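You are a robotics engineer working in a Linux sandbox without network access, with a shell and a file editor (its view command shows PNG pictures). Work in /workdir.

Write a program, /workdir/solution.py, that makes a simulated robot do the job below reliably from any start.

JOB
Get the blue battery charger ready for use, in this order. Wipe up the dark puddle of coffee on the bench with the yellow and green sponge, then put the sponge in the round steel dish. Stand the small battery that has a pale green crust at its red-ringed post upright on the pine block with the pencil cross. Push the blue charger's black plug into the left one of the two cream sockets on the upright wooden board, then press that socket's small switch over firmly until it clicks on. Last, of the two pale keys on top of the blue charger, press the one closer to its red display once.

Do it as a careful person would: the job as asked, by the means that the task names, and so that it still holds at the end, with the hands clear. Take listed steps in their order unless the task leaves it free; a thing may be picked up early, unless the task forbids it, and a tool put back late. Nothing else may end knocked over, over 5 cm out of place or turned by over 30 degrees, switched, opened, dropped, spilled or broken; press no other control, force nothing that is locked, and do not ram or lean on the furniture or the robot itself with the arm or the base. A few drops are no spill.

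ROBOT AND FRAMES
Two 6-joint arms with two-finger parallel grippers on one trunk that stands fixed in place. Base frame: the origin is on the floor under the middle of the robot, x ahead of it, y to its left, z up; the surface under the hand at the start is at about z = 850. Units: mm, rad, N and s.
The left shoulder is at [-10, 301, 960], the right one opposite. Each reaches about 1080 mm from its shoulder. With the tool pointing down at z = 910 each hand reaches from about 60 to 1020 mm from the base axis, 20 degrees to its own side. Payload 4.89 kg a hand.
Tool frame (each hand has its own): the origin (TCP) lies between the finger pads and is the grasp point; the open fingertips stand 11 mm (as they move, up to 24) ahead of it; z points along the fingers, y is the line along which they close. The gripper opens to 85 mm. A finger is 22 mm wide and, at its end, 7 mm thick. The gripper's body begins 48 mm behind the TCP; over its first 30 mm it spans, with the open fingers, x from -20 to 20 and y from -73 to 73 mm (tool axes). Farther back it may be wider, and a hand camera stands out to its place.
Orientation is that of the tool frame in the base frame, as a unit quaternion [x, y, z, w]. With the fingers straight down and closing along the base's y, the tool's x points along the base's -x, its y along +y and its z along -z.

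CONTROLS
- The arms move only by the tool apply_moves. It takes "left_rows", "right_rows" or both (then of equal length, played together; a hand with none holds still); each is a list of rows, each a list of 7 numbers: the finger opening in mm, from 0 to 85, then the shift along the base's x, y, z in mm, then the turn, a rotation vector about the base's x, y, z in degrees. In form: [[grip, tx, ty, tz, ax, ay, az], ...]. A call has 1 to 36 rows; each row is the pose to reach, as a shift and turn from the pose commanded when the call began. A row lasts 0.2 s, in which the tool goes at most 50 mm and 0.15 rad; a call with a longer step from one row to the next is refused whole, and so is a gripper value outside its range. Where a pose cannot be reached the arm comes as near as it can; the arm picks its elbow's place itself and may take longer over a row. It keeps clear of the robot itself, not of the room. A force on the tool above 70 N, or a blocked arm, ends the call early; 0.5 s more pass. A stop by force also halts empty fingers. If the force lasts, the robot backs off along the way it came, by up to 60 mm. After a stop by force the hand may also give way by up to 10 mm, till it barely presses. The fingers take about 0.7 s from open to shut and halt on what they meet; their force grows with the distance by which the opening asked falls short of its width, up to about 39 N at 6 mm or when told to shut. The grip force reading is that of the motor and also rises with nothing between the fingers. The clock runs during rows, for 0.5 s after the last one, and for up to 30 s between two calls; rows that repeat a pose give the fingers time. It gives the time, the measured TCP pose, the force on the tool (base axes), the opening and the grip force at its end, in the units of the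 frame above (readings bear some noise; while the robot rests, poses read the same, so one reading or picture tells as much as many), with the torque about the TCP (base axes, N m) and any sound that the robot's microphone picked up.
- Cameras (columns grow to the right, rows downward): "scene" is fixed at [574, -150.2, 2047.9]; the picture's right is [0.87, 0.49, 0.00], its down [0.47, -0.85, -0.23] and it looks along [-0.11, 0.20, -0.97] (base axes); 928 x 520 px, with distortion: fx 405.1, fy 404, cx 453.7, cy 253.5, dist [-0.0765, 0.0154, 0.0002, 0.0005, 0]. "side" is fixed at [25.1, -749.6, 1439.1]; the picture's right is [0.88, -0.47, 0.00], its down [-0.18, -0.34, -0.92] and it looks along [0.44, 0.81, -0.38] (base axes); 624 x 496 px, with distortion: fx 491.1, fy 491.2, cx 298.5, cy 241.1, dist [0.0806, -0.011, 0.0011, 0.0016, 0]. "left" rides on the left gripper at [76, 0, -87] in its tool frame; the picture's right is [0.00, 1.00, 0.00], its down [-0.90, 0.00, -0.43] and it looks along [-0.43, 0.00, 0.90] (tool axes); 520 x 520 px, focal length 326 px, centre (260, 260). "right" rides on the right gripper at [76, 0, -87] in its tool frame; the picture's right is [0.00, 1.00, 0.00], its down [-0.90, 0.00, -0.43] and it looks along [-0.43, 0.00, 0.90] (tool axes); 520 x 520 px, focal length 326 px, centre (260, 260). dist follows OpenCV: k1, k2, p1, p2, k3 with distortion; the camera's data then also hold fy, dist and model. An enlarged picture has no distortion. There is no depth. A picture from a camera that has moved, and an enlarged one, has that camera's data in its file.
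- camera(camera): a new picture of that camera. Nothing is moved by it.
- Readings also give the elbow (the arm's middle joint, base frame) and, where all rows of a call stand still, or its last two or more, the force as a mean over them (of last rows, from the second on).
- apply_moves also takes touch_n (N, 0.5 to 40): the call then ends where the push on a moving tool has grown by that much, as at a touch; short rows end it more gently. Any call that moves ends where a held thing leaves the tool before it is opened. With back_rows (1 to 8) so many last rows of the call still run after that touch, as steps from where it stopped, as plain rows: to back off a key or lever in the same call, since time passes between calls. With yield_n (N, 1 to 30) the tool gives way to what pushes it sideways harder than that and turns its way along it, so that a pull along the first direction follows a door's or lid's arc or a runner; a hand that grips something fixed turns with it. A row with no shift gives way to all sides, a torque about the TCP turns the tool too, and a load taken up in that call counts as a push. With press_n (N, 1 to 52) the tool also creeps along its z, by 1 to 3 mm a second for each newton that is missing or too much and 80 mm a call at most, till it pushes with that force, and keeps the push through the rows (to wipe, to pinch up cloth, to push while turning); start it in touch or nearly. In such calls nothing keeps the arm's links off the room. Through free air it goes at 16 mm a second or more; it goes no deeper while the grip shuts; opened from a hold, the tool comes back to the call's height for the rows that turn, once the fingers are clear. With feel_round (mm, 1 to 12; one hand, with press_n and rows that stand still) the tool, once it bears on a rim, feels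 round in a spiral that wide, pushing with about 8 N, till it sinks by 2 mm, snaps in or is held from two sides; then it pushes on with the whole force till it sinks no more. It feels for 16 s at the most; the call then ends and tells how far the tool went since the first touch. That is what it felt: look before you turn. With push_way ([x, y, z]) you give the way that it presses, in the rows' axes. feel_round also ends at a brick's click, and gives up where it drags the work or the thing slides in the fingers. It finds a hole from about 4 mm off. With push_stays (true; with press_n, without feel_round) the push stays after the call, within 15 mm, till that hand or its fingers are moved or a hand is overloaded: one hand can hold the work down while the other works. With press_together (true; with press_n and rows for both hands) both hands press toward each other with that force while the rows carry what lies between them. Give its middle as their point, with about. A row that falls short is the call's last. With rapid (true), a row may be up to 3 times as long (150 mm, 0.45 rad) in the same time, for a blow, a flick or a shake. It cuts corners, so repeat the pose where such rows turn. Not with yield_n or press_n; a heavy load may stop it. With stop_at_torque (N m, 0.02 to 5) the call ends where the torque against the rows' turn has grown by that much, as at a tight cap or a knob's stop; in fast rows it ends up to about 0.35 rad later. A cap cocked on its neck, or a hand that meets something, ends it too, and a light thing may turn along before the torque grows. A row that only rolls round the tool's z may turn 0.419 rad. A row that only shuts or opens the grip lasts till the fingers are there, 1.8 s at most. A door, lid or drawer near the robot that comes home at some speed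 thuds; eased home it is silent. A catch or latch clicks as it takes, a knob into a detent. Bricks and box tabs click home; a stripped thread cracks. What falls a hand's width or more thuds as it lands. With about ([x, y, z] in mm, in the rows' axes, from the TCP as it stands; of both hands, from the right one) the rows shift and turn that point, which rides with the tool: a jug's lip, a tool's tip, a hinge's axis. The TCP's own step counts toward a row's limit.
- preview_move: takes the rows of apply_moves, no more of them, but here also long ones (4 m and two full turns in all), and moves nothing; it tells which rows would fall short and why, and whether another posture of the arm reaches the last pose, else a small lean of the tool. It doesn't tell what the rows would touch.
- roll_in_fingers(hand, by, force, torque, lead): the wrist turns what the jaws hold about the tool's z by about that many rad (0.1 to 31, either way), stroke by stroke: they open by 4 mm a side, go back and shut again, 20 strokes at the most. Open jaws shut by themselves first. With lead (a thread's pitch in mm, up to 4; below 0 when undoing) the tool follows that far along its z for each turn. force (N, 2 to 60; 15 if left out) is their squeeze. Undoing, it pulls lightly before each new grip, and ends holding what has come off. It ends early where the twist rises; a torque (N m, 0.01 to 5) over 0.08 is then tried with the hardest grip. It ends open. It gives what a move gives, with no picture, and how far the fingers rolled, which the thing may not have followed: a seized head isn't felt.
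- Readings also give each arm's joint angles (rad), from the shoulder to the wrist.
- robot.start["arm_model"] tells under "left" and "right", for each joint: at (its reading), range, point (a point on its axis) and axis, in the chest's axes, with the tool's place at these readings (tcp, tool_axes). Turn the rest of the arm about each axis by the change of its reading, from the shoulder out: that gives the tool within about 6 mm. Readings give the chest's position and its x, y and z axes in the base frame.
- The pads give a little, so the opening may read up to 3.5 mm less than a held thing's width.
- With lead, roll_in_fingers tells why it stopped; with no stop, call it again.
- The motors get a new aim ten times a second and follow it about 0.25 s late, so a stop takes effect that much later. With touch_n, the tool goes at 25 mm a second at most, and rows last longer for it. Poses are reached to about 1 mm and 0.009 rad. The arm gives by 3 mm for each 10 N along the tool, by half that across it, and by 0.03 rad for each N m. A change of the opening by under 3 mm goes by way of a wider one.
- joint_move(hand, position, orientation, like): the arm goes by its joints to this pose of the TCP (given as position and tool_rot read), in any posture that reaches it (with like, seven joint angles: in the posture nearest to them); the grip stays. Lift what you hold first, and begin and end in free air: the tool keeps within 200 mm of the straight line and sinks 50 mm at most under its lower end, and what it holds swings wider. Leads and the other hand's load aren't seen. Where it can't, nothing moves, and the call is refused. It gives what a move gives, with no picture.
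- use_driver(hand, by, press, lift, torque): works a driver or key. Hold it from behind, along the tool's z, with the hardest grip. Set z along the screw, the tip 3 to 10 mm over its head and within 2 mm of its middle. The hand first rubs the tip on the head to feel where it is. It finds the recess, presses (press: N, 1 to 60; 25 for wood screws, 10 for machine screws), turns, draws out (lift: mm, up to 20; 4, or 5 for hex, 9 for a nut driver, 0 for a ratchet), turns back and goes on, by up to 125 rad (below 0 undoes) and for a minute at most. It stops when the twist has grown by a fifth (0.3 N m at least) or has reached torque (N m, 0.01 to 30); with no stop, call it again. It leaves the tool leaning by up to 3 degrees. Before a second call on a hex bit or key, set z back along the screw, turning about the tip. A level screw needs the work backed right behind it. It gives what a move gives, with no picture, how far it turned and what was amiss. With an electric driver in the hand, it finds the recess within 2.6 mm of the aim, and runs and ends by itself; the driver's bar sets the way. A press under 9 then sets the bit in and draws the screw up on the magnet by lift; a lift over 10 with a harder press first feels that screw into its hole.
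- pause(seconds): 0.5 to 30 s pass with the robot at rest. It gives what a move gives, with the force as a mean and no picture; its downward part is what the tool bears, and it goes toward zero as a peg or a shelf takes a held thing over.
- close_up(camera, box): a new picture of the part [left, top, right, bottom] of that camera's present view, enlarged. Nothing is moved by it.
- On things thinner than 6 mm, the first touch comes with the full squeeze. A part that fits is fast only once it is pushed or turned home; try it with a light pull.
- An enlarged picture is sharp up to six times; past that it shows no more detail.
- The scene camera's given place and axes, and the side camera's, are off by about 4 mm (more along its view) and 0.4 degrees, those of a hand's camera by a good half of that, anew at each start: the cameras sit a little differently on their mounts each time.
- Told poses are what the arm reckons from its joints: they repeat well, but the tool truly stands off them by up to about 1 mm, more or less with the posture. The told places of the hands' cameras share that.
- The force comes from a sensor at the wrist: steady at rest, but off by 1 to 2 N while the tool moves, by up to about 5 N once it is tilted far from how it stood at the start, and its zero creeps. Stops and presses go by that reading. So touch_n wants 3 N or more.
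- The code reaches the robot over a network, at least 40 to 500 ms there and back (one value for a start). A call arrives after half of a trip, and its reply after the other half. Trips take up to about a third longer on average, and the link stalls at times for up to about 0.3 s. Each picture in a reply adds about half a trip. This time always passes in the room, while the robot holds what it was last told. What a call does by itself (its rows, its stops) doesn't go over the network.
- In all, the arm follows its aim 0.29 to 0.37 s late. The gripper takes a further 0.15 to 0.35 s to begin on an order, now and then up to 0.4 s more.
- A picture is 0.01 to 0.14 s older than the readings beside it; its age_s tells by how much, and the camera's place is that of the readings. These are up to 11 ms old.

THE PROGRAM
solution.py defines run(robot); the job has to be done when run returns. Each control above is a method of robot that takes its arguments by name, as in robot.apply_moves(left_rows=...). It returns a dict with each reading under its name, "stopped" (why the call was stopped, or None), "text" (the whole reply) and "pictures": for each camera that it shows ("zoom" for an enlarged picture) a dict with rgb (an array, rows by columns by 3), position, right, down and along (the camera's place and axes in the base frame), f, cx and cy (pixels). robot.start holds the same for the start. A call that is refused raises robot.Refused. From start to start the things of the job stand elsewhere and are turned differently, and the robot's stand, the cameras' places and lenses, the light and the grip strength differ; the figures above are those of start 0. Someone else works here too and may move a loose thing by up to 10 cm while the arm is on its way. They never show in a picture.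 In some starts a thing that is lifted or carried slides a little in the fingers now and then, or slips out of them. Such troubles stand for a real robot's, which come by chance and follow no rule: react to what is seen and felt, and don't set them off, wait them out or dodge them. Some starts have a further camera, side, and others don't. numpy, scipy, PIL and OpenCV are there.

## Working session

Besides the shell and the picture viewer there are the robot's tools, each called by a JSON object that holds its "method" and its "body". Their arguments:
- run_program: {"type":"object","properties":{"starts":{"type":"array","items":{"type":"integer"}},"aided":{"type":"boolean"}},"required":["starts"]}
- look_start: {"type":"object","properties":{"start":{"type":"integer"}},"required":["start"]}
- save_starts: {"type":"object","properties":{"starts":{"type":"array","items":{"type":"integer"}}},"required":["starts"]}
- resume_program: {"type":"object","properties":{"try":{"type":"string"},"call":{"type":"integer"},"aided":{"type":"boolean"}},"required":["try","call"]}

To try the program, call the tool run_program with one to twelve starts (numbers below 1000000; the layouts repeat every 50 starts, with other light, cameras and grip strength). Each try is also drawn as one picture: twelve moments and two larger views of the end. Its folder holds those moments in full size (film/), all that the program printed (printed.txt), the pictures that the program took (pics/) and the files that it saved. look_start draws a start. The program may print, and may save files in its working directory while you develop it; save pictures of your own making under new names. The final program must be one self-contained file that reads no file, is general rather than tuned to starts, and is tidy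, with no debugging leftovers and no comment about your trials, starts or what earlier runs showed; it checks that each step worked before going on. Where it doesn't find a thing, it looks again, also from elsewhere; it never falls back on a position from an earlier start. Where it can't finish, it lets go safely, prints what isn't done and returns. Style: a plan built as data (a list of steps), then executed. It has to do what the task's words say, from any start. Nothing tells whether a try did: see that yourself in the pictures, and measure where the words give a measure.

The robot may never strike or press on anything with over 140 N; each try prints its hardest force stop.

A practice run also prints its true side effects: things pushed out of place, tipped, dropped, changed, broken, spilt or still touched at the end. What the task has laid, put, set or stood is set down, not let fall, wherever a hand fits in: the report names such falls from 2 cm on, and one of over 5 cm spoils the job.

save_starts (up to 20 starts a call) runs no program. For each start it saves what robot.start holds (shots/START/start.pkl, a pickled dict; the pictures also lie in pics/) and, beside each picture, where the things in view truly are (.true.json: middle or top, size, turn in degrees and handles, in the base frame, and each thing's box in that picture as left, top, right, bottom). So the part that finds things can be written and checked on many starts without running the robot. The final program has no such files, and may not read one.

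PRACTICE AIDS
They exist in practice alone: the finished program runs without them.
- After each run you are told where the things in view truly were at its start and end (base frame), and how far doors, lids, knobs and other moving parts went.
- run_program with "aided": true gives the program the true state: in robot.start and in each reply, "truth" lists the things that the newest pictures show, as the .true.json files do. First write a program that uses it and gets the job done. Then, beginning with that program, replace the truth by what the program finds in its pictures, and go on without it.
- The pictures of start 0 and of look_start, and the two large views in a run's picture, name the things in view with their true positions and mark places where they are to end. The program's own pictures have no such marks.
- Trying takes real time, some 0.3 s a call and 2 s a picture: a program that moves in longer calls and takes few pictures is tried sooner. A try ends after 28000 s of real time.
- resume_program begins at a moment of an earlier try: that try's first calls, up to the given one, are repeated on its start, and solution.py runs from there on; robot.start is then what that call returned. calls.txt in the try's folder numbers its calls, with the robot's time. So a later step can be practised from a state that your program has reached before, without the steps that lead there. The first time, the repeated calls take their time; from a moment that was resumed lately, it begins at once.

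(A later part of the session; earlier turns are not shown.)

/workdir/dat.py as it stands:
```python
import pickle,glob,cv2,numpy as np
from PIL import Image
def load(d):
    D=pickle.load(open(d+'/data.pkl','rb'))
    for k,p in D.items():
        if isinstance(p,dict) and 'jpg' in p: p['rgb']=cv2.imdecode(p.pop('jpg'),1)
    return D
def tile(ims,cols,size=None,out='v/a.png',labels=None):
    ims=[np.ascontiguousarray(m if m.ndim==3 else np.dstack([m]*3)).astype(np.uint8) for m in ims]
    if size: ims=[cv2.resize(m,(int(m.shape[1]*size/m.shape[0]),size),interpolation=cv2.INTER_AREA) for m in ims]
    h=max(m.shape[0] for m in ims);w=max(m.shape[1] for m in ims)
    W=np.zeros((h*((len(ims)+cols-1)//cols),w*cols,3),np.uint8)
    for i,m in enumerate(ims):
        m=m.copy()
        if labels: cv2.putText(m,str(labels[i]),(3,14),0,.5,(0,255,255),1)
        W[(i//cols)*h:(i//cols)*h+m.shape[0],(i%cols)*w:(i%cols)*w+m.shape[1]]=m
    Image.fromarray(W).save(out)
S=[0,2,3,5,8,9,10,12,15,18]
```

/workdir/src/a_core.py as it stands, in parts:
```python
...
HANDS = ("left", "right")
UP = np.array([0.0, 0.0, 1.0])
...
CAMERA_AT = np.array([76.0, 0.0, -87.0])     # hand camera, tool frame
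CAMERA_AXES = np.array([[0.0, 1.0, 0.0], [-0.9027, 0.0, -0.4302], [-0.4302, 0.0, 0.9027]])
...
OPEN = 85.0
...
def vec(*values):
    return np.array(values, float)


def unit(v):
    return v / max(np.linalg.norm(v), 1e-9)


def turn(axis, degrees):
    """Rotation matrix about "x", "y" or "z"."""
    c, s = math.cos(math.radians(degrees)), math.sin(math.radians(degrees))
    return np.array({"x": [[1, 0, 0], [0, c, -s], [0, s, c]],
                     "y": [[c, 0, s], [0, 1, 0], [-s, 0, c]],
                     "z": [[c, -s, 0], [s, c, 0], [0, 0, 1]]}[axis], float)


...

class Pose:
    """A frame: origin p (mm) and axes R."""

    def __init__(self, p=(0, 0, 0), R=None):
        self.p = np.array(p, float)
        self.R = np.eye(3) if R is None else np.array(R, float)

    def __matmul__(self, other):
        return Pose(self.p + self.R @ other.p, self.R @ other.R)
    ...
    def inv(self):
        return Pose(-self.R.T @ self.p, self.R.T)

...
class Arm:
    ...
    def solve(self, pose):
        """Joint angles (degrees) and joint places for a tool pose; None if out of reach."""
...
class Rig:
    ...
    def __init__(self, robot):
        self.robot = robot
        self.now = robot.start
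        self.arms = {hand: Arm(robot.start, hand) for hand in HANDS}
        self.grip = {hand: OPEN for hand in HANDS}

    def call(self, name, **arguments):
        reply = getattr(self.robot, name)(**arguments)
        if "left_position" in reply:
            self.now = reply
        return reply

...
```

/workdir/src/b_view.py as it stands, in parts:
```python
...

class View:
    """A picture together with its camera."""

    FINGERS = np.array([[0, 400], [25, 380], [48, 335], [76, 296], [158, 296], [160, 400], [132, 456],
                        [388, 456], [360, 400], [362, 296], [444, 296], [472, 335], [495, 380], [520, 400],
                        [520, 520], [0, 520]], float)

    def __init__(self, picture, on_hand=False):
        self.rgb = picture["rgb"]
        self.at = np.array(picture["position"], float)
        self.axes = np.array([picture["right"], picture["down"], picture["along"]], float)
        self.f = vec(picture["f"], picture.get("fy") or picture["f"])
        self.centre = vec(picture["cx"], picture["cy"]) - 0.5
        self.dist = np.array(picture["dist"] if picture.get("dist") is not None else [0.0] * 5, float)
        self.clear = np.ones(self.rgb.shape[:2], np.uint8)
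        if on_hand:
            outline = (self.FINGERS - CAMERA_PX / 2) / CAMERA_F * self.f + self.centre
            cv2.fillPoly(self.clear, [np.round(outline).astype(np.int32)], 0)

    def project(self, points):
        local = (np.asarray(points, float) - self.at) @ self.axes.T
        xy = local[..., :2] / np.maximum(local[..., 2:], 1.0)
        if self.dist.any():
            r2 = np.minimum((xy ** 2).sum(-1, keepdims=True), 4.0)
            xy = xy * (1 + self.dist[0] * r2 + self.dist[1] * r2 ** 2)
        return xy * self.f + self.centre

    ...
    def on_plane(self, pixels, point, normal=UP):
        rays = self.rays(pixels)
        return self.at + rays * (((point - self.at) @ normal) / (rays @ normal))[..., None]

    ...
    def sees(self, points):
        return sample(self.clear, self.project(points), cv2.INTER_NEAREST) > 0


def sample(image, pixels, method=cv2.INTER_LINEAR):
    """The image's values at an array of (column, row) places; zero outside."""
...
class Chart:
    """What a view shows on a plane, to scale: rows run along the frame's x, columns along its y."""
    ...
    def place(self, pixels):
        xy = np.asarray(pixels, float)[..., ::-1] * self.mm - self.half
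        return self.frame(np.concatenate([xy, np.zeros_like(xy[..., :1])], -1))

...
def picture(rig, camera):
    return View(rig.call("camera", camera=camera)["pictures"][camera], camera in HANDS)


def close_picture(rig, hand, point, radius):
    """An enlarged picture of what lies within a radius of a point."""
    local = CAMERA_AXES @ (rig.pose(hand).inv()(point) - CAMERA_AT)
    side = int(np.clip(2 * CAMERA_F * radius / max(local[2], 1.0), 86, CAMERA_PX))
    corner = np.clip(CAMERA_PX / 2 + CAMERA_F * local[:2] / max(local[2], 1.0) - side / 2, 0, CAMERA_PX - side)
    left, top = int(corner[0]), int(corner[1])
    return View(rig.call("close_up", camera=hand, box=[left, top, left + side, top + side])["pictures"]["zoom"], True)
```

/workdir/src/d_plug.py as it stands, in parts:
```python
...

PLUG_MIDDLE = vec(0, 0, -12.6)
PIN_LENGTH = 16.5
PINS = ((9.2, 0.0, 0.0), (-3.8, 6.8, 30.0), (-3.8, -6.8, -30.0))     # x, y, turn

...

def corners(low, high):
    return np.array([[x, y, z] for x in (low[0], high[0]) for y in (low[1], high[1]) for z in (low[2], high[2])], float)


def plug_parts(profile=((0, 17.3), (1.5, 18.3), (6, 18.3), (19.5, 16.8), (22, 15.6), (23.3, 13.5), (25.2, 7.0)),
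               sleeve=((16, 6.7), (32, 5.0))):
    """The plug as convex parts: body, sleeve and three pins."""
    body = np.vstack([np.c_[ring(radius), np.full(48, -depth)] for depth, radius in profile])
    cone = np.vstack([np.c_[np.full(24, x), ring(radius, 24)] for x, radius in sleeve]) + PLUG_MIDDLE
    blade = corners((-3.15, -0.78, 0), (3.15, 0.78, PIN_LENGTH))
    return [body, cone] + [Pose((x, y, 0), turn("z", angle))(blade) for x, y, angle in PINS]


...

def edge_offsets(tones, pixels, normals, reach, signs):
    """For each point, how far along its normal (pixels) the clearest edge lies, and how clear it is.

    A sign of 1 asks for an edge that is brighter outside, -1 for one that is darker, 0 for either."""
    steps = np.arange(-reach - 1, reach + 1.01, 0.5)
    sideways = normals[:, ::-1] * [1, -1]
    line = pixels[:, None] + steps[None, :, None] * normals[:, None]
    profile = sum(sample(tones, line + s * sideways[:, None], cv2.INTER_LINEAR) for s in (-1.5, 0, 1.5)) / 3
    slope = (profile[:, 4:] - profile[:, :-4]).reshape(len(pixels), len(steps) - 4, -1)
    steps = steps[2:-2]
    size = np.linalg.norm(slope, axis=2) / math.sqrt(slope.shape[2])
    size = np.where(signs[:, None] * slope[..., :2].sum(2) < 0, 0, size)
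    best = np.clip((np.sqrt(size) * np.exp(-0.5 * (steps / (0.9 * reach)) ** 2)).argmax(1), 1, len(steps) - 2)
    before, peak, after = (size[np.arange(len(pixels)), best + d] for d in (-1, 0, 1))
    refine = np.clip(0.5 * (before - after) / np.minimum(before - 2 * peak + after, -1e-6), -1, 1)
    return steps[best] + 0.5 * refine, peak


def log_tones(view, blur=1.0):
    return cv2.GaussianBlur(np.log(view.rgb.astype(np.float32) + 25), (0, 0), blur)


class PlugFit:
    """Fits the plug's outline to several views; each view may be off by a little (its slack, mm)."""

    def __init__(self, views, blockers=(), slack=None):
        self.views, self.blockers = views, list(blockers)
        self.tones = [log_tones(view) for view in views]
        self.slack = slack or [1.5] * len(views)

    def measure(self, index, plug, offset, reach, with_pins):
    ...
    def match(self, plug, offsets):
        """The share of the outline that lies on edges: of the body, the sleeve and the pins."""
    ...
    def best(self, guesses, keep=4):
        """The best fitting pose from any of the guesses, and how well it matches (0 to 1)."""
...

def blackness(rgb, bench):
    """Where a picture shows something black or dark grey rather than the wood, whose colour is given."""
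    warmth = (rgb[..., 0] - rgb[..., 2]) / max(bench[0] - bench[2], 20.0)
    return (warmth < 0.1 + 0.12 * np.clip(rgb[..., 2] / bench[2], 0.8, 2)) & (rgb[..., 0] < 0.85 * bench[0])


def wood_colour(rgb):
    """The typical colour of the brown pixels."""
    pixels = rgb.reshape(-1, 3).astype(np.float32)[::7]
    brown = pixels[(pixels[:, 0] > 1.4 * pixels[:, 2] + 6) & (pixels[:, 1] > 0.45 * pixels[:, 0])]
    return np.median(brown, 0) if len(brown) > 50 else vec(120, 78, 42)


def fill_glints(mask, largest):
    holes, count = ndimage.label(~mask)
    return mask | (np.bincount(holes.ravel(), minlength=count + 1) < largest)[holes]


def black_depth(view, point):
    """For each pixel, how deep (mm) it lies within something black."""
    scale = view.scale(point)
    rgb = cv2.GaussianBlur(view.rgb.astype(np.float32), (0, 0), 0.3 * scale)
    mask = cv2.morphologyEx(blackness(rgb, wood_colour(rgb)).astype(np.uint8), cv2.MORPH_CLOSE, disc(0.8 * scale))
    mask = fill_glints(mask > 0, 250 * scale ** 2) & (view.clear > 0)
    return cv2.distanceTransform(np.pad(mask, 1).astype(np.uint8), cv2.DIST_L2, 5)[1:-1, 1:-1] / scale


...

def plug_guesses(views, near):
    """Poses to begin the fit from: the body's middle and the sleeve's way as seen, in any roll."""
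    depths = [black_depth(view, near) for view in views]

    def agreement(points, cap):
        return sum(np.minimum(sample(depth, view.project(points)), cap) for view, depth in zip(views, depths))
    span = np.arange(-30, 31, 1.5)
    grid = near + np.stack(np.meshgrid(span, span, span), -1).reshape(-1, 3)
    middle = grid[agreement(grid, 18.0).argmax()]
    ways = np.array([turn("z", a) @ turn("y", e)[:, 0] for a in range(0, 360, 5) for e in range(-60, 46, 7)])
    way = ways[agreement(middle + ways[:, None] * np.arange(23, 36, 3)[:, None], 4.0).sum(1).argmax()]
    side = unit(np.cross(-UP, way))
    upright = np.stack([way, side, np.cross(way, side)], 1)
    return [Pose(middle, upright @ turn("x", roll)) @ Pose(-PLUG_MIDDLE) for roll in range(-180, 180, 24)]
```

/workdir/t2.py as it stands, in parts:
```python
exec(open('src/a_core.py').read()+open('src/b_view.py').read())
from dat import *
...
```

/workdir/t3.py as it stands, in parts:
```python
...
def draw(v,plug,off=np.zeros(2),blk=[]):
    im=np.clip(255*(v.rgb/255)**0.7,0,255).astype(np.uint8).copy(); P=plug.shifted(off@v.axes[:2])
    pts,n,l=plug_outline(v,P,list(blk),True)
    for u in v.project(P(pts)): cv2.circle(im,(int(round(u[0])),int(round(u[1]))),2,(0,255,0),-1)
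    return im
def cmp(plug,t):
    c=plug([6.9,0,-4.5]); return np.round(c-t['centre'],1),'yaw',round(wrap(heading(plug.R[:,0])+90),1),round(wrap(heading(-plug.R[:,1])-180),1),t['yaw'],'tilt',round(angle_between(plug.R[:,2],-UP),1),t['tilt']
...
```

View /workdir/v/a.png

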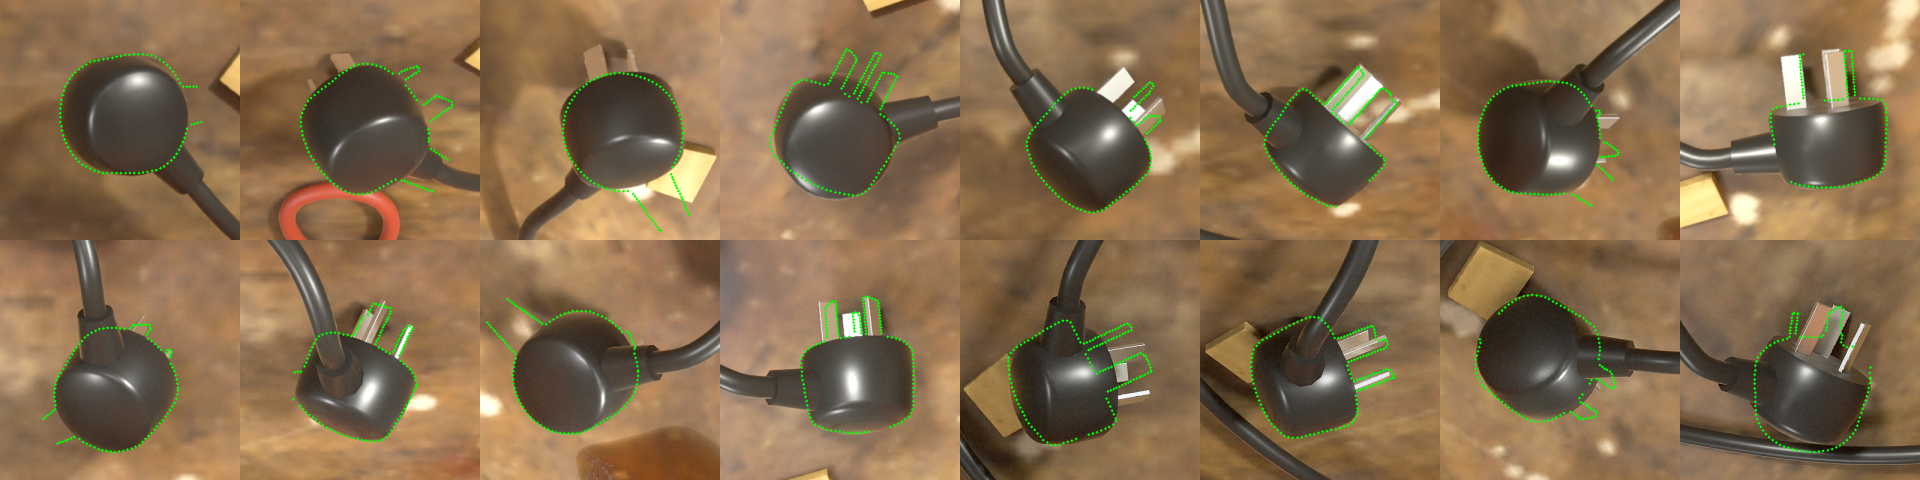

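```bash
cd /workdir; python3 - <<'E'
s=open('src/d_plug.py').read()
a=s.index("    depths = [black_depth(view, near)")
s=s[:a]+'''    depths = [black_depth(view, near) for view in views]
    span = np.arange(-30, 31, 1.5)
    grid = near + np.stack(np.meshgrid(span, span, span), -1).reshape(-1, 3)
    middle = grid[sum(sample(depth, view.project(grid)) for view, depth in zip(views, depths)).argmax()]
    ways = np.array([turn("z", a) @ turn("y", e)[:, 0] for a in range(0, 360, 4) for e in range(-60, 46, 7)])
    reach = ways[:, None] * np.arange(21, 38, 2)[:, None]
    votes = 0
    for view, depth in zip(views, depths):
        sticks_out = np.linalg.norm(np.cross(reach, unit(middle - view.at)), axis=-1) > 21.5
        votes = votes + (sticks_out * (np.minimum(sample(depth, view.project(middle + reach)), 4.0) - 1.0)).sum(1)
    way = ways[votes.argmax()]
    side = unit(np.cross(-UP, way))
    upright = np.stack([way, side, np.cross(way, side)], 1)
    return [Pose(middle, upright @ turn("x", roll)) @ Pose(-PLUG_MIDDLE) for roll in range(-180, 180, 20)]
'''
open('src/d_plug.py','w').write(s)
E
python3 t3.py
cat > t4.py <<'E'
exec(open('t3.py').read().split("if __name__")[0])
from collections import defaultdict
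R=defaultdict(list)
for s in S:
    D=load(f'runs/003_start{s}'); t=D['truth']['blue charger plug']
    V=[View(D['plug%d'%i],True) for i in range(4) if (s,i) not in((0,1),(8,2),(8,3))]
    F=PlugFit(V); plug,sc=F.best(plug_guesses(V,np.array(t['centre'])))
    for i in range(len(V)):
        arms,across,gap,w,l=F.measure(i,plug,F.offsets[i],1.2,True); P=arms@plug.R; N=across@plug.R
        for p,n,g,ww,ll in zip(P,N,gap,w,l):
            if ww<.5: continue
            if ll==0: R['body',round(-p[2]/1.5)*1.5,round(n[2]*2)/2].append(g)
            elif ll==1: R['sleeve',round(p[0]/4)*4,int(round(n[2]))].append(g)
            else: R['pin',int(ll),tuple(np.round(n*.7).astype(int).tolist())].append(g)
print('; '.join(f'{k[0]} {k[1]} {k[2]}: {np.median(v):.2f}({len(v)})' for k,v in sorted(R.items(),key=lambda kv:kv[0]) if len(v)>14))
E
python3 t4.py
```

```text
0 [4.7 4.8 7.8] yaw 48.4 142.8 -9.0 tilt 88.8 12 0.33 [0.4  0.34 0.05] off 3.3 1.1
2 [0.  1.2 2.5] yaw 131.0 -44.8 135.0 tilt 23.0 23 0.73 [0.74 0.81 0.57] off 2.3 1.2
3 [-0.1  1.2  2.4] yaw 164.2 -15.0 165.0 tilt 10.2 10 0.67 [0.75 0.71 0.28] off 1.5 1.3
5 [0.2 0.8 3.7] yaw -54.3 117.9 -62.0 tilt 58.8 58 0.7 [0.69 0.73 0.73] off 1.5 1.2
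8 [ 3.  -0.5 -2.2] yaw 176.4 -3.6 176.0 tilt 3.6 0 0.61 [0.64 0.74 0.32] off 1.2 0.6
9 [0.7 1.4 5. ] yaw 148.2 -29.6 150.0 tilt 16.8 17 0.67 [0.67 0.78 0.5 ] off 1.8 1.1
10 [-0.2  0.1 -1.3] yaw -17.5 163.5 -17.0 tilt 29.6 29 0.75 [0.76 0.76 0.69] off 1.8 1.2
12 [ 0.3 -0.7 -0.5] yaw -80.9 89.4 -91.0 tilt 33.4 33 0.72 [0.72 0.74 0.69] off 1.8 1.1
15 [-0.3 -0.3  3. ] yaw -97.4 49.6 -130.0 tilt 64.5 64 0.71 [0.72 0.65 0.78] off 1.1 1.2
18 [-2.6 -1.7  2.9] yaw -54.0 128.2 -51.0 tilt 56.0 56 0.71 [0.75 0.63 0.62] off 2.6 1.2
body 0.0 0.5: 0.03(174); body 0.0 1.0: 0.03(125); body 1.5 0.0: -0.20(218); body 1.5 0.5: -0.06(235); body 3.0 0.0: -0.13(47); body 4.5 0.0: -0.11(46); body 6.0 0.0: -0.02(113); body 7.5 0.0: 0.15(54); body 9.0 0.0: 0.30(48); body 10.5 0.0: 0.45(42); body 12.0 0.0: 0.39(43); body 13.5 0.0: 0.36(46); body 15.0 0.0: 0.25(42); body 16.5 0.0: 0.09(40); body 18.0 0.0: -0.01(43); body 19.5 -0.5: -0.02(187); body 19.5 0.0: -0.04(148); body 21.0 -0.5: 0.08(49); body 22.5 -1.0: -0.02(170); body 22.5 -0.5: -0.02(306); body 24.0 -1.0: -0.04(165); body 25.5 -1.0: -0.04(69); pin 2 (-1, 0, 0): 0.05(78); pin 2 (0, -1, 0): -0.69(43); pin 2 (0, 0, 1): 0.26(64); pin 2 (0, 1, 0): -0.01(74); pin 2 (1, 0, 0): -0.25(151); pin 3 (-1, 0, 0): 0.06(94); pin 3 (0, -1, 0): -0.09(49); pin 3 (0, 0, 0): 0.49(23); pin 3 (0, 0, 1): 0.22(43); pin 3 (0, 1, 0): 0.01(75); pin 3 (1, 0, 0): -0.16(99); pin 4 (-1, 0, 0): -0.12(57); pin 4 (0, -1, 0): 0.12(42); pin 4 (0, 0, 0): -0.18(40); pin 4 (0, 0, 1): 0.07(56); pin 4 (1, 0, 0): -0.09(54); sleeve 20 -1: 0.27(47); sleeve 20 0: 0.12(48); sleeve 20 1: 0.03(31); sleeve 24 -1: 0.25(70); sleeve 24 0: 0.11(80); sleeve 24 1: 0.03(61); sleeve 28 -1: 0.24(77); sleeve 28 0: 0.08(99); sleeve 28 1: 0.03(75); sleeve 32 -1: 0.22(45); sleeve 32 0: 0.02(74); sleeve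 32 1: 0.02(51)
```

```bash
cd /workdir; python3 - <<'E'
s=open('src/d_plug.py').read()
s=s.replace("((0, 17.3), (1.5, 18.3), (6, 18.3), (19.5, 16.8), (22, 15.6), (23.3, 13.5), (25.2, 7.0))","((0, 17.3), (1.5, 18.1), (6, 18.25), (11, 18.2), (19.5, 16.8), (22, 15.6), (23.3, 13.5), (25.2, 7.0))")
s=s.replace("((16, 6.7), (32, 5.0))","((16, 6.85), (32, 5.1))").replace("vec(0, 0, -12.6)","vec(0, 0, -12.7)").replace("PIN_LENGTH = 16.5","PIN_LENGTH = 16.7").replace("((9.2, 0.0","((9.1, 0.0").replace("(-3.8,","(-3.9,")
open('src/d_plug.py','w').write(s)
E
cat > t5.py <<'E'
exec(open('t3.py').read().split("if __name__")[0])
ims=[]
for s in (0,8):
    D=load(f'runs/003_start{s}'); t=D['truth']['blue charger plug']
    V=[View(D['plug%d'%i],True) for i in range(4) if (s,i) not in((0,1),(8,2),(8,3))]
    G=plug_guesses(V,np.array(t['centre'])); F=PlugFit(V); plug,sc=F.best(G); print(cmp(plug,t),sc,cmp(G[9],t))
    ims+=[draw(v,plug,o) for v,o in zip(V,F.offsets)]+[np.clip(black_depth(v,plug.p)*40,0,255) for v in V]
tile(ims,5,300)
E
python3 t5.py
```

```text
(array([-2.4, -2.2, 10.2]), 'yaw', -9.0, 170.8, -9.0, 'tilt', 12.1, 12) 0.7746435314772874 (array([-4.3, -8.4,  4.2]), 'yaw', 2.0, -178.0, -9.0, 'tilt', 10.0, 12)
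(array([ 2.1, -0.5, -3. ]), 'yaw', 176.6, -3.4, 176.0, 'tilt', 0.8, 0) 0.6763290896967181 (array([-0.6, -0.7, -3.7]), 'yaw', 174.0, -6.0, 176.0, 'tilt', 11.0, 0)
```

View /workdir/v/a.png

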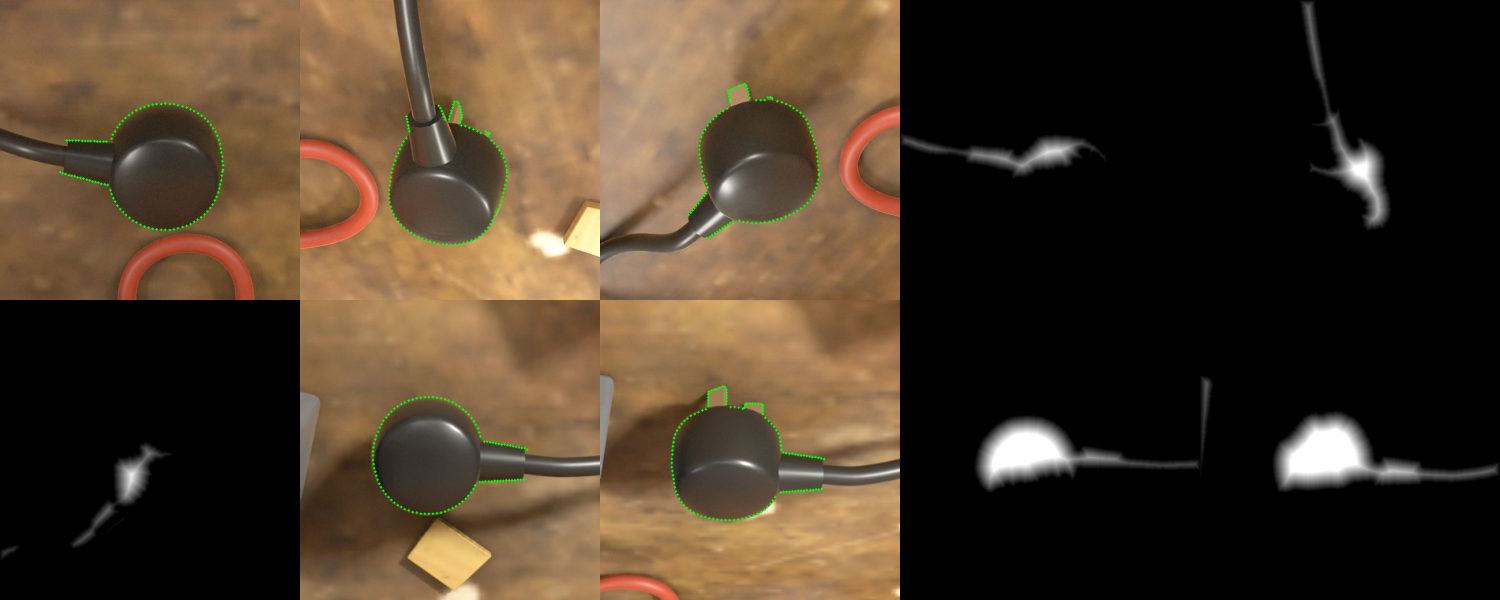

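```bash
cd /workdir; cat > t6.py <<'E'
exec(open('t2.py').read().split("if __name__")[0])
ims=[]
for s,n,h in((0,'sl','left'),(0,'sr','right'),(9,'battery','right'),(12,'charger','left')):
    D=load(f'runs/003_start{s}'); p=D[n]; v=View(p); T=Pose(*p['tool'][h])
    print(T.inv()(v.at).round(2), (v.axes@T.R).round(4)[2])
    c=Chart(v,T@Pose([11,0,-8],np.array([[0,0,1],[0,1,0],[-1,0,0.]])),(32,66),.14); ims.append(grid(c,10,2.0))
tile(ims,2)
E
python3 t6.py
```

```text
[ 76.4   0.1 -87.2] [-0.4305 -0.0019  0.9026]
[ 76.25   0.1  -87.  ] [-0.4345  0.      0.9007]
[ 75.45  -0.65 -86.9 ] [-0.4339  0.0018  0.901 ]
[ 76.95  -0.75 -87.09] [-4.312e-01 -6.000e-04  9.023e-01]
```

View /workdir/v/a.png

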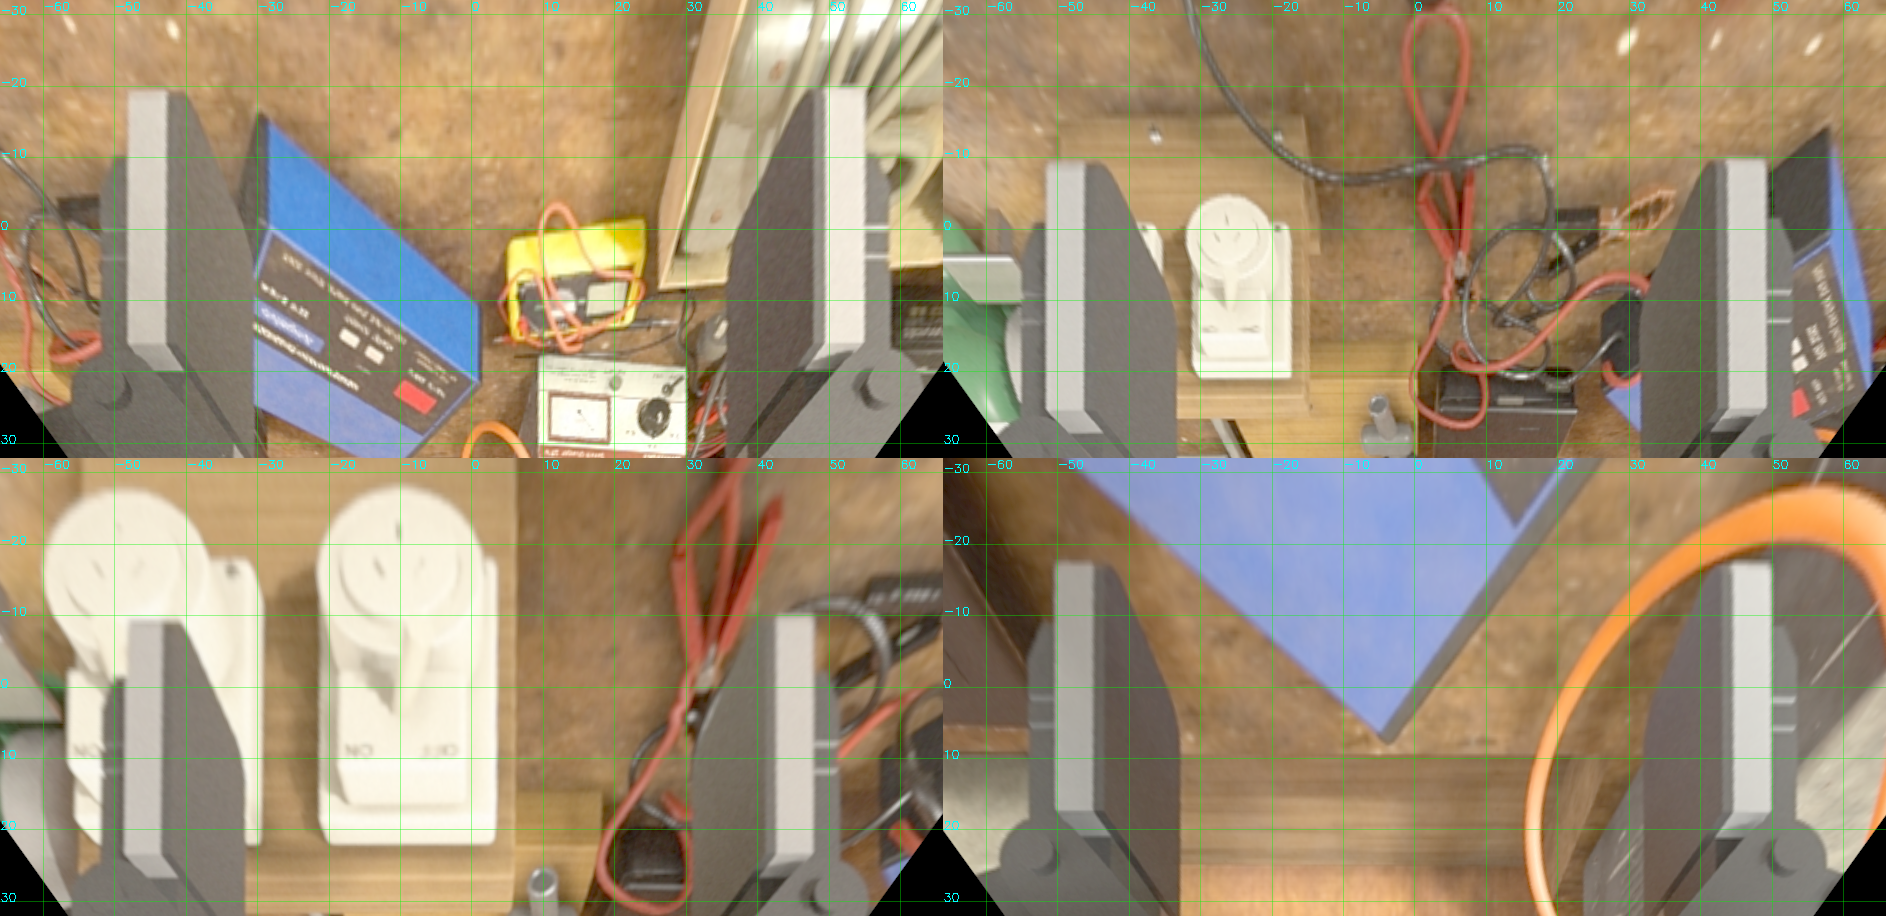

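```bash
cd /workdir; python3 - <<'E'
s=open('src/d_plug.py').read()
def cut(name,nxt):
    global s
    a=s.index('def '+name); b=s.index(nxt,a+5); t=s[a:b]; s=s[:a]+s[b:]; return t
moved=cut('edge_offsets','def log_tones')+cut('log_tones','class PlugFit')+cut('disc','def plug_guesses')+cut('fill_glints','def black_depth')+cut('wood_colour','def black_depth')+cut('blackness','def black_depth')
s=s.replace(cut('ring','def corners'),'') if False else s
geo=cut('ring','def corners')+cut('corners','def plug_parts')
open('src/d_plug.py','w').write(s)
c=open('src/a_core.py').read().replace('class Pose:',geo+'class Pose:')
c=c.replace("        self.grip = {hand: OPEN for hand in HANDS}\n","        self.grip = {hand: OPEN for hand in HANDS}\n        self.camera_error = {hand: np.zeros(3) for hand in HANDS}\n")
open('src/a_core.py','w').write(c)
v=open('src/b_view.py').read()
v=v.replace("def __init__(self, picture, on_hand=False):","def __init__(self, picture, mount_error=None):")
v=v.replace("        if on_hand:\n","        if mount_error is not None:\n            self.at += (CAMERA_AXES @ mount_error) @ self.axes\n")
v=v.replace('''["pictures"][camera], camera in HANDS)''','''["pictures"][camera], rig.camera_error.get(camera))''')
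v=v.replace('''    return View(rig.call("close_up", camera=hand, box=[left, top, left + side, top + side])["pictures"]["zoom"], True)''','''    reply = rig.call("close_up", camera=hand, box=[left, top, left + side, top + side])
    return View(reply["pictures"]["zoom"], rig.camera_error[hand])''')
v+='\n\n'+moved+'''def snap(view, outline, values, reaches, spread):
    """Adjusts values till the outline lies on the picture's edges; also gives the share of it that does.

    outline(values) gives points, outward directions and edge signs; spread is how far each value may stray."""
    tones, first, spread = log_tones(view, 0.8), np.array(values, float), np.array(spread, float)
    values, share = first, 0.0
    for reach in reaches:
        points, outward, signs = outline(values)
        pixels, seen = view.project(points), view.sees(points)
        if seen.sum() < 8:
            return values, 0.0
        along = view.project(points + 0.1 * outward[1]) - pixels
        normals = along[:, ::-1] * [1, -1] / np.linalg.norm(along, axis=1, keepdims=True)
        normals *= np.sign(((view.project(points + 0.1 * outward[0]) - pixels) * normals).sum(1, keepdims=True))
        rows = np.stack([((view.project(outline(values + 0.01 * d)[0]) - pixels) * normals).sum(1) / 0.01
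                         for d in np.eye(len(values))], 1)
        gaps, clarity = edge_offsets(tones, pixels, normals, reach, signs)
        weights, noise, step = seen * np.clip(clarity / 0.1, 0, 1), max(0.2 * reach, 0.5), np.zeros(len(values))
        for width in (3.0, 1.5, 1.0, 1.0):
            w = weights / (1 + ((gaps - rows @ step) / (width * noise)) ** 2) / noise ** 2
            step = np.linalg.solve((rows.T * w) @ rows + np.diag(spread ** -2.0),
                                   (rows.T * w) @ gaps + (first - values) / spread ** 2)
        values = values + step
        share = float((weights * (np.abs(gaps - rows @ step) < 1.2)).sum() / seen.sum())
    return values, share


def edge_points(segments, spacing):
    """Points, (outward, along) directions and signs for segments given as (start, end, outward, sign)."""
    points, outward, along, signs = [], [], [], []
    for start, end, out, sign in segments:
        start, end = np.array(start, float), np.array(end, float)
        for t in np.linspace(0, 1, max(2, int(np.linalg.norm(end - start) / spacing) + 1)):
            points.append(start + t * (end - start)), outward.append(out), along.append(unit(end - start))
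            signs.append(sign)
    return np.array(points), np.array([outward, along], float), np.array(signs, float)


def mount_error(picture_data, opening):
    """How far a hand camera sits from its told place (tool axes), judged by the pale rims of the open pads."""
    view = View({**picture_data, "position": CAMERA_AT, "right": CAMERA_AXES[0], "down": CAMERA_AXES[1],
                 "along": CAMERA_AXES[2]})
    segments = []
    for side in (-1, 1):
        inner, outer = side * opening / 2, side * (opening / 2 + PAD_THICKNESS)
        segments += [((11, inner, 3), (11, inner, -20), (0, -side, 0), -1),
                     ((11, outer, -6), (11, outer, -19), (0, side, 0), -1),
                     ((6, inner, PAD_HEEL), (-5, inner, PAD_HEEL), (0, -side, 0), -1)]
    points, ways, signs = edge_points(segments, 1.0)
    span = np.arange(-9, 9.1, 0.6)
    errors = np.stack(np.meshgrid(span, span, span), -1).reshape(-1, 1, 3)
    tones = log_tones(view, 1.2).mean(2)
    pale, dark = (sample(tones, view.project((points + d * ways[0])[::2] - errors)) for d in (-1.0, 1.0))
    rough = errors[np.clip(pale - dark, -0.3, 0.4).sum(1).argmax(), 0]
    return snap(view, lambda error: (points - error, ways, signs), rough, (3, 2, 2), [5, 5, 5])
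'''
v=v.replace("class View:","PAD_THICKNESS, PAD_HEEL = 5.3, -26.5\n\n\nclass View:")
open('src/b_view.py','w').write(v)
E
cat > t7.py <<'E'
exec(''.join(open(f'src/{n}.py').read() for n in('a_core','b_view','d_plug')))
from dat import *
E=[]
for s in range(20):
    st=pickle.load(open(f'shots/{s}/start.pkl','rb'))
    for h in HANDS:
        e,q=mount_error(st['pictures'][h],st[h+'_opening']); E.append([*e,q])
E=np.array(E); print(E.mean(0).round(2),E.std(0).round(2),E[:,3].min(),np.abs(E).max(0))
sift=cv2.SIFT_create(3000,contrastThreshold=0.01)
for s in S:
    D=load(f'runs/003_start{s}'); ee=np.array([np.r_[mount_error(D[n],85.1)] for n in('sr','battery','block','plugwide')])
    N=['block','plugwide','plug0','plug1','plug2','plug3']; c0=Pose([*D['truth']['blue charger plug']['centre'][:2],850]); V=[View(D[n],ee[0,:3]) for n in N]
    C=[Chart(v,c0,90,.4) for v in V]; K=[sift.detectAndCompute(cv2.cvtColor(c.rgb.astype(np.uint8),cv2.COLOR_RGB2GRAY),c.seen.astype(np.uint8)) for c in C]
    M=[]
    for i in range(6):
        for j in range(i):
            if K[i][1] is None or K[j][1] is None: continue
            m=[(C[i].place(K[i][0][a.queryIdx].pt),C[j].place(K[j][0][a.trainIdx].pt)) for a in cv2.BFMatcher(crossCheck=True).match(K[i][1],K[j][1])]
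            m=[(a,b) for a,b in m if np.linalg.norm(a-b)<4]
            if len(m)>8: M.append((i,j,np.median([b-a for a,b in m],0)[:2],len(m)))
    print(s,ee.mean(0).round(2),ee.std(0).round(2)[:3],' '.join(f'{i}{j}:{d[0]:.1f},{d[1]:.1f}' for i,j,d,n in M if j==2 or (i==2)))
E
python3 t7.py
```

```text
[-2.02 -0.44  2.76  0.97] [1.32 1.21 3.05 0.05] 0.8458615875244141 [4.52306809 3.14168382 9.48161917 1.        ]
0 [-3.63  1.29  9.55  0.99] [0.   0.01 0.02] 20:-0.1,0.4 21:-0.0,-0.1 32:-1.0,-0.4 42:0.5,-2.2 52:0.5,1.7
2 [-2.69 -1.37  6.78  0.95] [0.01 0.01 2.63] 20:-0.2,0.6 21:0.1,-0.1 32:-0.6,-0.1 42:2.3,-1.4 52:-0.5,3.0
3 [-3.89 -1.11  4.23  0.99] [0.01 0.03 2.09] 20:0.4,-0.7 21:-0.1,0.0 32:-0.9,0.0 42:0.6,-3.1 52:1.1,2.1
5 [-3.04 -1.53  5.15  0.96] [0.01 0.04 2.42] 20:-0.5,0.9 21:0.1,-0.0 32:-1.1,-0.0 42:-0.0,-3.1
8 [-1.11  1.23  1.5   0.98] [0.   0.01 1.89] 20:0.0,0.3 21:0.0,-0.0 32:-0.7,-0.3 42:0.6,-2.0 52:0.9,1.4
9 [-1.43 -0.09  5.5   0.99] [0.   0.01 0.03] 20:-0.0,1.3 21:-0.2,-0.1 32:-1.2,-0.1 42:2.3,-2.2 52:0.4,2.0
10 [-1.31 -1.19  1.95  0.94] [0.01 0.01 2.19] 20:-0.4,0.2 21:-0.0,0.0 32:-0.7,0.1 42:1.3,-1.5 52:-0.1,2.3
12 [-0.51  0.88  2.1   0.94] [0.01 0.01 2.14] 20:0.1,0.3 21:0.1,-0.1 32:-1.5,-0.0 42:1.7,-2.4 52:0.8,2.8
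15 [-1.78 -0.43  4.46  0.9 ] [0.01 0.01 2.1 ] 20:1.2,0.5 21:0.0,0.1 32:-1.7,-0.1 52:-0.1,3.1
18 [-4.19  0.82  5.74  0.98] [0.01 0.03 2.46] 20:-0.9,0.1 21:0.1,0.0 32:-0.8,-0.4
```

```bash
cd /workdir; cat > t6.py <<'E'
exec(open('t2.py').read().split("if __name__")[0])
ims=[]
for s,n in((2,'sr'),(2,'plugwide'),(8,'battery'),(12,'charger')):
    D=load(f'runs/003_start{s}'); p=D[n]; e,q=mount_error(p,85.1); print(e.round(2))
    v=View({**p,"position":CAMERA_AT+e,"right":CAMERA_AXES[0],"down":CAMERA_AXES[1],"along":CAMERA_AXES[2]})
    c=Chart(v,Pose([0,42.55,-8],np.array([[0,1,0],[0,0,1],[1,0,0.]])),(32,22),.12); ims.append(grid(c,5,2.0))
tile(ims,4)
E
python3 t6.py
```

```text
[-2.69 -1.38  4.16]
[-2.71 -1.36  9.39]
[-1.1   1.22  0.41]
[-2.32 -0.57  1.9 ]
```

View /workdir/v/a.png

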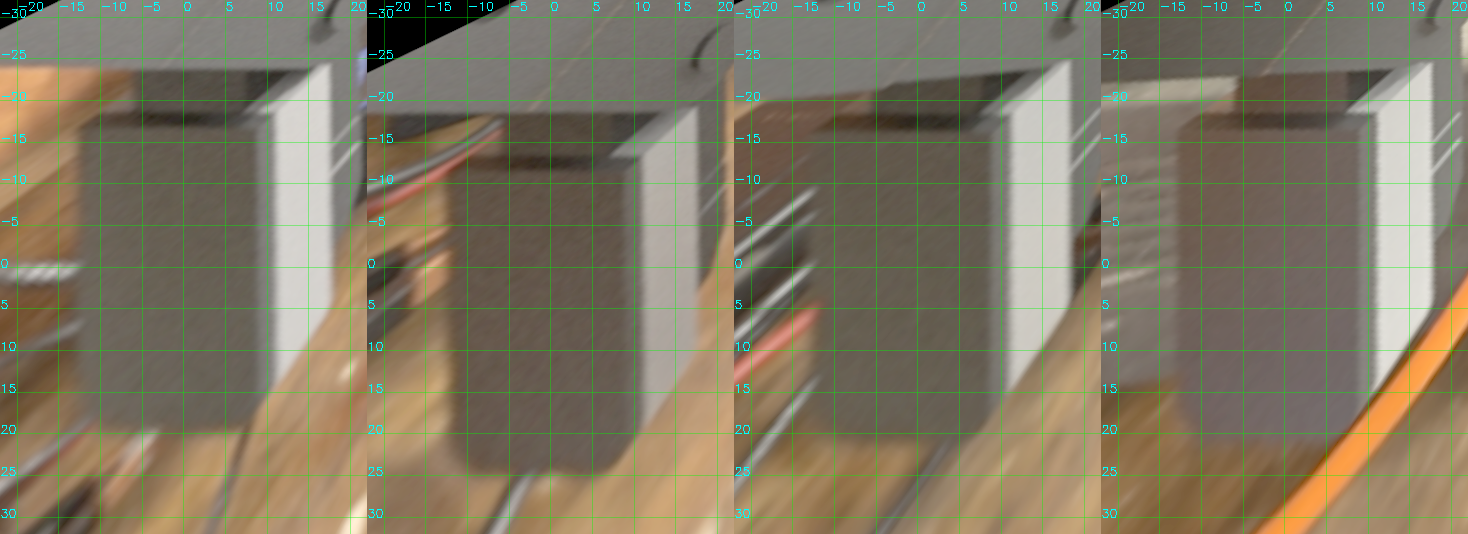

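```bash
cd /workdir; python3 - <<'E'
v=open('src/b_view.py').read()
a=v.index("        inner, outer = side * opening / 2"); b=v.index("    points, ways, signs = edge_points(segments, 1.0)")
v=v[:a]+'''        inner, outer = side * (opening / 2 + PAD_RIM[0]), side * (opening / 2 + PAD_RIM[1])
        segments += [((11, inner, 4), (11, inner, -24), (0, -side, 0), -1),
                     ((11, outer, -6), (11, outer, -22), (0, side, 0), -1),
                     ((11, inner + side, PAD_TIP), (11, outer - side, PAD_TIP), (0, 0, 1), 0),
                     ((11, inner - side, PAD_HEEL), (11, outer - 3.5 * side, PAD_HEEL), (0, 0, -1), -1)]
'''+v[b:]
v=v.replace("edge_points(segments, 1.0)","edge_points(segments, 0.7)")
v=v.replace('''    pale, dark = (sample(tones, view.project((points + d * ways[0])[::2] - errors)) for d in (-1.0, 1.0))
    rough = errors[np.clip(pale - dark, -0.3, 0.4).sum(1).argmax(), 0]
''','''    pale, dark = (sample(tones, view.project((points + d * ways[0])[::3] - errors)) for d in (-1.2, 1.2))
    contrast = np.where(signs[::3] == 0, np.abs(pale - dark), pale - dark)
    rough = errors[np.clip(contrast, -0.3, 0.4).sum(1).argmax(), 0]
''')
v=v.replace("PAD_THICKNESS, PAD_HEEL = 5.3, -26.5","PAD_RIM, PAD_TIP, PAD_HEEL = (1.3, 6.7), 7.0, -31.0")
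open('src/b_view.py','w').write(v)
E
python3 t7.py
cat > t6.py <<'E'
exec(open('t2.py').read().split("if __name__")[0])
ims=[]
for s in range(12):
    st=pickle.load(open(f'shots/{s}/start.pkl','rb')); h=HANDS[s%2]; p=st['pictures'][h]; e,q=mount_error(p,85.2)
    v=View({**p,"position":CAMERA_AT+e,"right":CAMERA_AXES[0],"down":CAMERA_AXES[1],"along":CAMERA_AXES[2]})
    c=Chart(v,Pose([11,45*(1 if s%4<2 else -1),-10],np.array([[0,0,1],[0,1,0],[-1,0,0.]])),(25,10),.14); ims.append(grid(c,5,2.0))
tile(ims,12)
E
python3 t6.py
```

```text
[ 0.08 -0.32 -0.91  0.96] [1.31 1.28 2.7  0.06] 0.8378378378378378 [2.91503357 3.24172195 8.17131439 0.99899725]
0 [-1.76  1.3   6.64  0.99] [0.   0.01 0.01] 20:1.3,-0.3 21:0.1,-0.0 32:-0.6,-0.5 42:0.3,-1.5 52:0.3,1.0
2 [-0.82 -1.4   1.34  0.99] [0.01 0.01 0.03] 20:-0.2,-0.0 21:0.1,-0.1 32:-0.2,-0.1 42:2.0,-0.6 52:-0.6,2.2
3 [-2.06 -1.16  0.28  0.99] [0.   0.01 0.04] 20:0.5,0.2 21:-0.1,0.0 32:-0.6,0.1 42:0.2,-2.2
5 [-1.18 -1.59  0.01  0.96] [0.01 0.01 0.05] 20:0.4,1.4 21:0.1,-0.0 32:-0.7,-0.0 42:-0.4,-2.5 52:1.2,0.7
8 [ 0.81  1.23 -2.37  0.98] [0.01 0.02 0.1 ] 20:0.0,-0.4 21:-0.0,0.0 32:-0.2,-0.4 42:0.3,-1.2 52:0.7,0.7
9 [ 0.47 -0.11  2.63  0.98] [0.   0.01 0.02] 20:0.8,1.3 21:-0.2,-0.0 32:-0.7,-0.1 42:1.9,-1.4 52:0.4,1.4
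10 [ 0.61 -1.23 -3.    0.99] [0.   0.01 0.01] 20:0.4,0.4 21:-0.0,0.0 32:-0.2,0.2 42:1.0,-0.7 52:-0.3,1.4
12 [ 1.72  1.08 -3.26  0.96] [0.48 0.34 0.45] 20:0.2,0.5 21:0.1,-0.1 32:-0.6,0.0 42:1.7,-0.4 52:-0.3,1.8
15 [ 0.72 -0.02 -0.11  0.91] [0.57 0.4  0.5 ] 20:1.8,0.1 21:0.1,0.1 32:-0.8,0.0 52:-1.0,2.2
18 [-1.81  1.27  0.05  0.91] [0.53 0.39 0.56] 20:-0.5,0.1 21:0.0,0.0 32:-0.1,-0.4 42:0.8,0.5 52:-1.0,0.3
```

View /workdir/v/a.png

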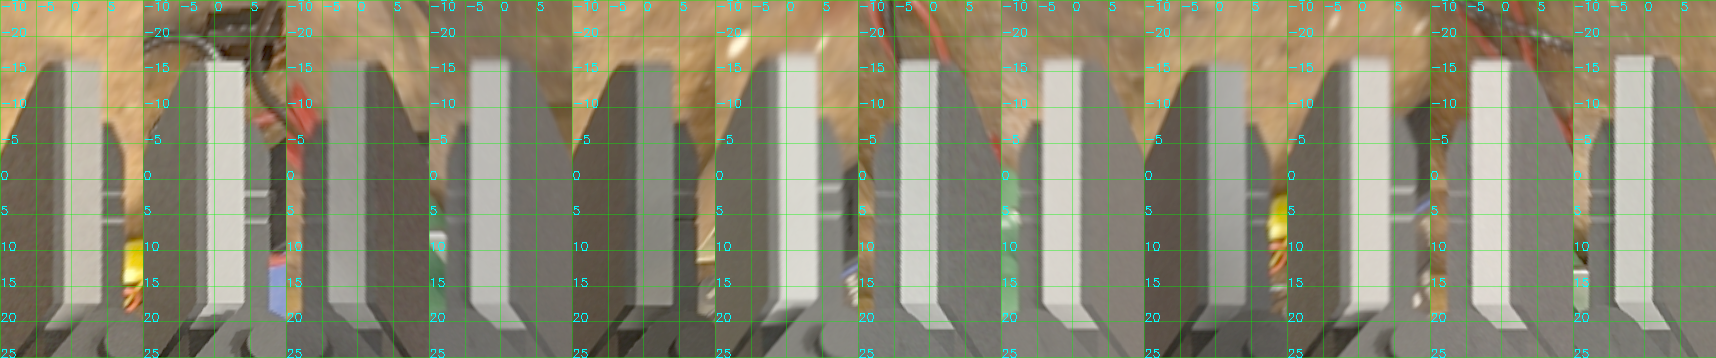

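```bash
cd /workdir; sed -i 's/= (1.3, 6.7), 7.0, -31.0/= (1.3, 6.6), 7.5, -29.8/' src/b_view.py; cat > t7.py <<'E'
exec(''.join(open(f'src/{n}.py').read() for n in('a_core','b_view','d_plug')))
from dat import *
sift=cv2.SIFT_create(3000,contrastThreshold=0.01); out=[]
for s in S:
    D=load(f'runs/003_start{s}'); ee=np.array([np.r_[mount_error(D[n],85.1)] for n in('sr','battery','block','plugwide')]); e=np.median(ee,0)[:3]
    N=['sr','battery','block','plugwide','plug0','plug1','plug2','plug3']; c0=Pose([*D['truth']['blue charger plug']['centre'][:2],850]); V=[View(D[n],e) for n in N]
    C=[Chart(v,c0,120,.5) for v in V]; K=[sift.detectAndCompute(cv2.cvtColor(c.rgb.astype(np.uint8),cv2.COLOR_RGB2GRAY),c.seen.astype(np.uint8)) for c in C]
    M=[]
    for i in range(len(N)):
        for j in range(i):
            if K[i][1] is None or K[j][1] is None: continue
            m=[(C[i].place(K[i][0][a.queryIdx].pt),C[j].place(K[j][0][a.trainIdx].pt)) for a in cv2.BFMatcher(crossCheck=True).match(K[i][1],K[j][1])]
            m=np.array([(a,b) for a,b in m if np.linalg.norm(a-b)<4])
            if len(m)>8:
                d=m[:,1]-m[:,0]; m=m[np.linalg.norm(d-np.median(d,0),axis=1)<.8][:15]
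                if len(m): M.append((i,j,V[i].project(m[:,0]),V[j].project(m[:,1])))
    def res(x):
        W=[View({**D[n],'rgb':D[n]['rgb'][:2,:2]},e+x[:3]) for n in N]
        return np.concatenate([(W[i].on_plane(a,c0.p)-W[j].on_plane(b,c0.p))[:,:2].ravel() for i,j,a,b in M])
    r=least_squares(res,np.zeros(3),loss='soft_l1',f_scale=.5); out.append(r.x)
    print(s,e.round(2),ee.std(0).round(2)[:3],'bench says +',r.x.round(2),res(np.zeros(3)).std().round(2),r.fun.std().round(2))
print(np.mean(out,0),np.std(out,0))
E
python3 t7.py
```

```text
0 [-1.8   1.3   7.77] [0.   0.01 0.01] bench says + [0.4  0.31 0.66] 0.59 0.43
2 [-0.88 -1.39  2.32] [0.01 0.01 0.02] bench says + [ 0.66 -1.68  0.69] 0.98 0.51
3 [-2.12 -1.16  1.34] [0.   0.01 0.04] bench says + [ 1.45  0.67 -0.41] 0.96 0.45
5 [-1.23 -1.61  0.94] [0.01 0.01 0.04] bench says + [ 1.21  1.29 -0.45] 1.09 0.69
8 [ 0.75  1.22 -1.42] [0.01 0.02 0.1 ] bench says + [ 0.91  0.61 -0.85] 0.66 0.49
9 [ 0.41 -0.11  3.75] [0.01 0.01 0.04] bench says + [ 0.69 -0.59  1.29] 1.13 0.78
10 [ 0.55 -1.22 -1.88] [0.   0.01 0.03] bench says + [ 0.52 -0.71 -0.08] 0.64 0.41
12 [ 1.38  0.89 -1.83] [0.   0.   0.01] bench says + [ 1.27 -0.43  0.7 ] 1.0 0.43
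15 [ 0.14 -0.4   1.52] [0.   0.01 0.03] bench says + [ 1.45 -0.93  0.62] 1.23 0.68
18 [-2.36  0.88  1.59] [0.   0.01 0.03] bench says + [ 0.2  -0.21 -0.32] 0.71 0.7
[ 0.87588551 -0.16829999  0.18540215] [0.42612081 0.83965033 0.65744721]
```

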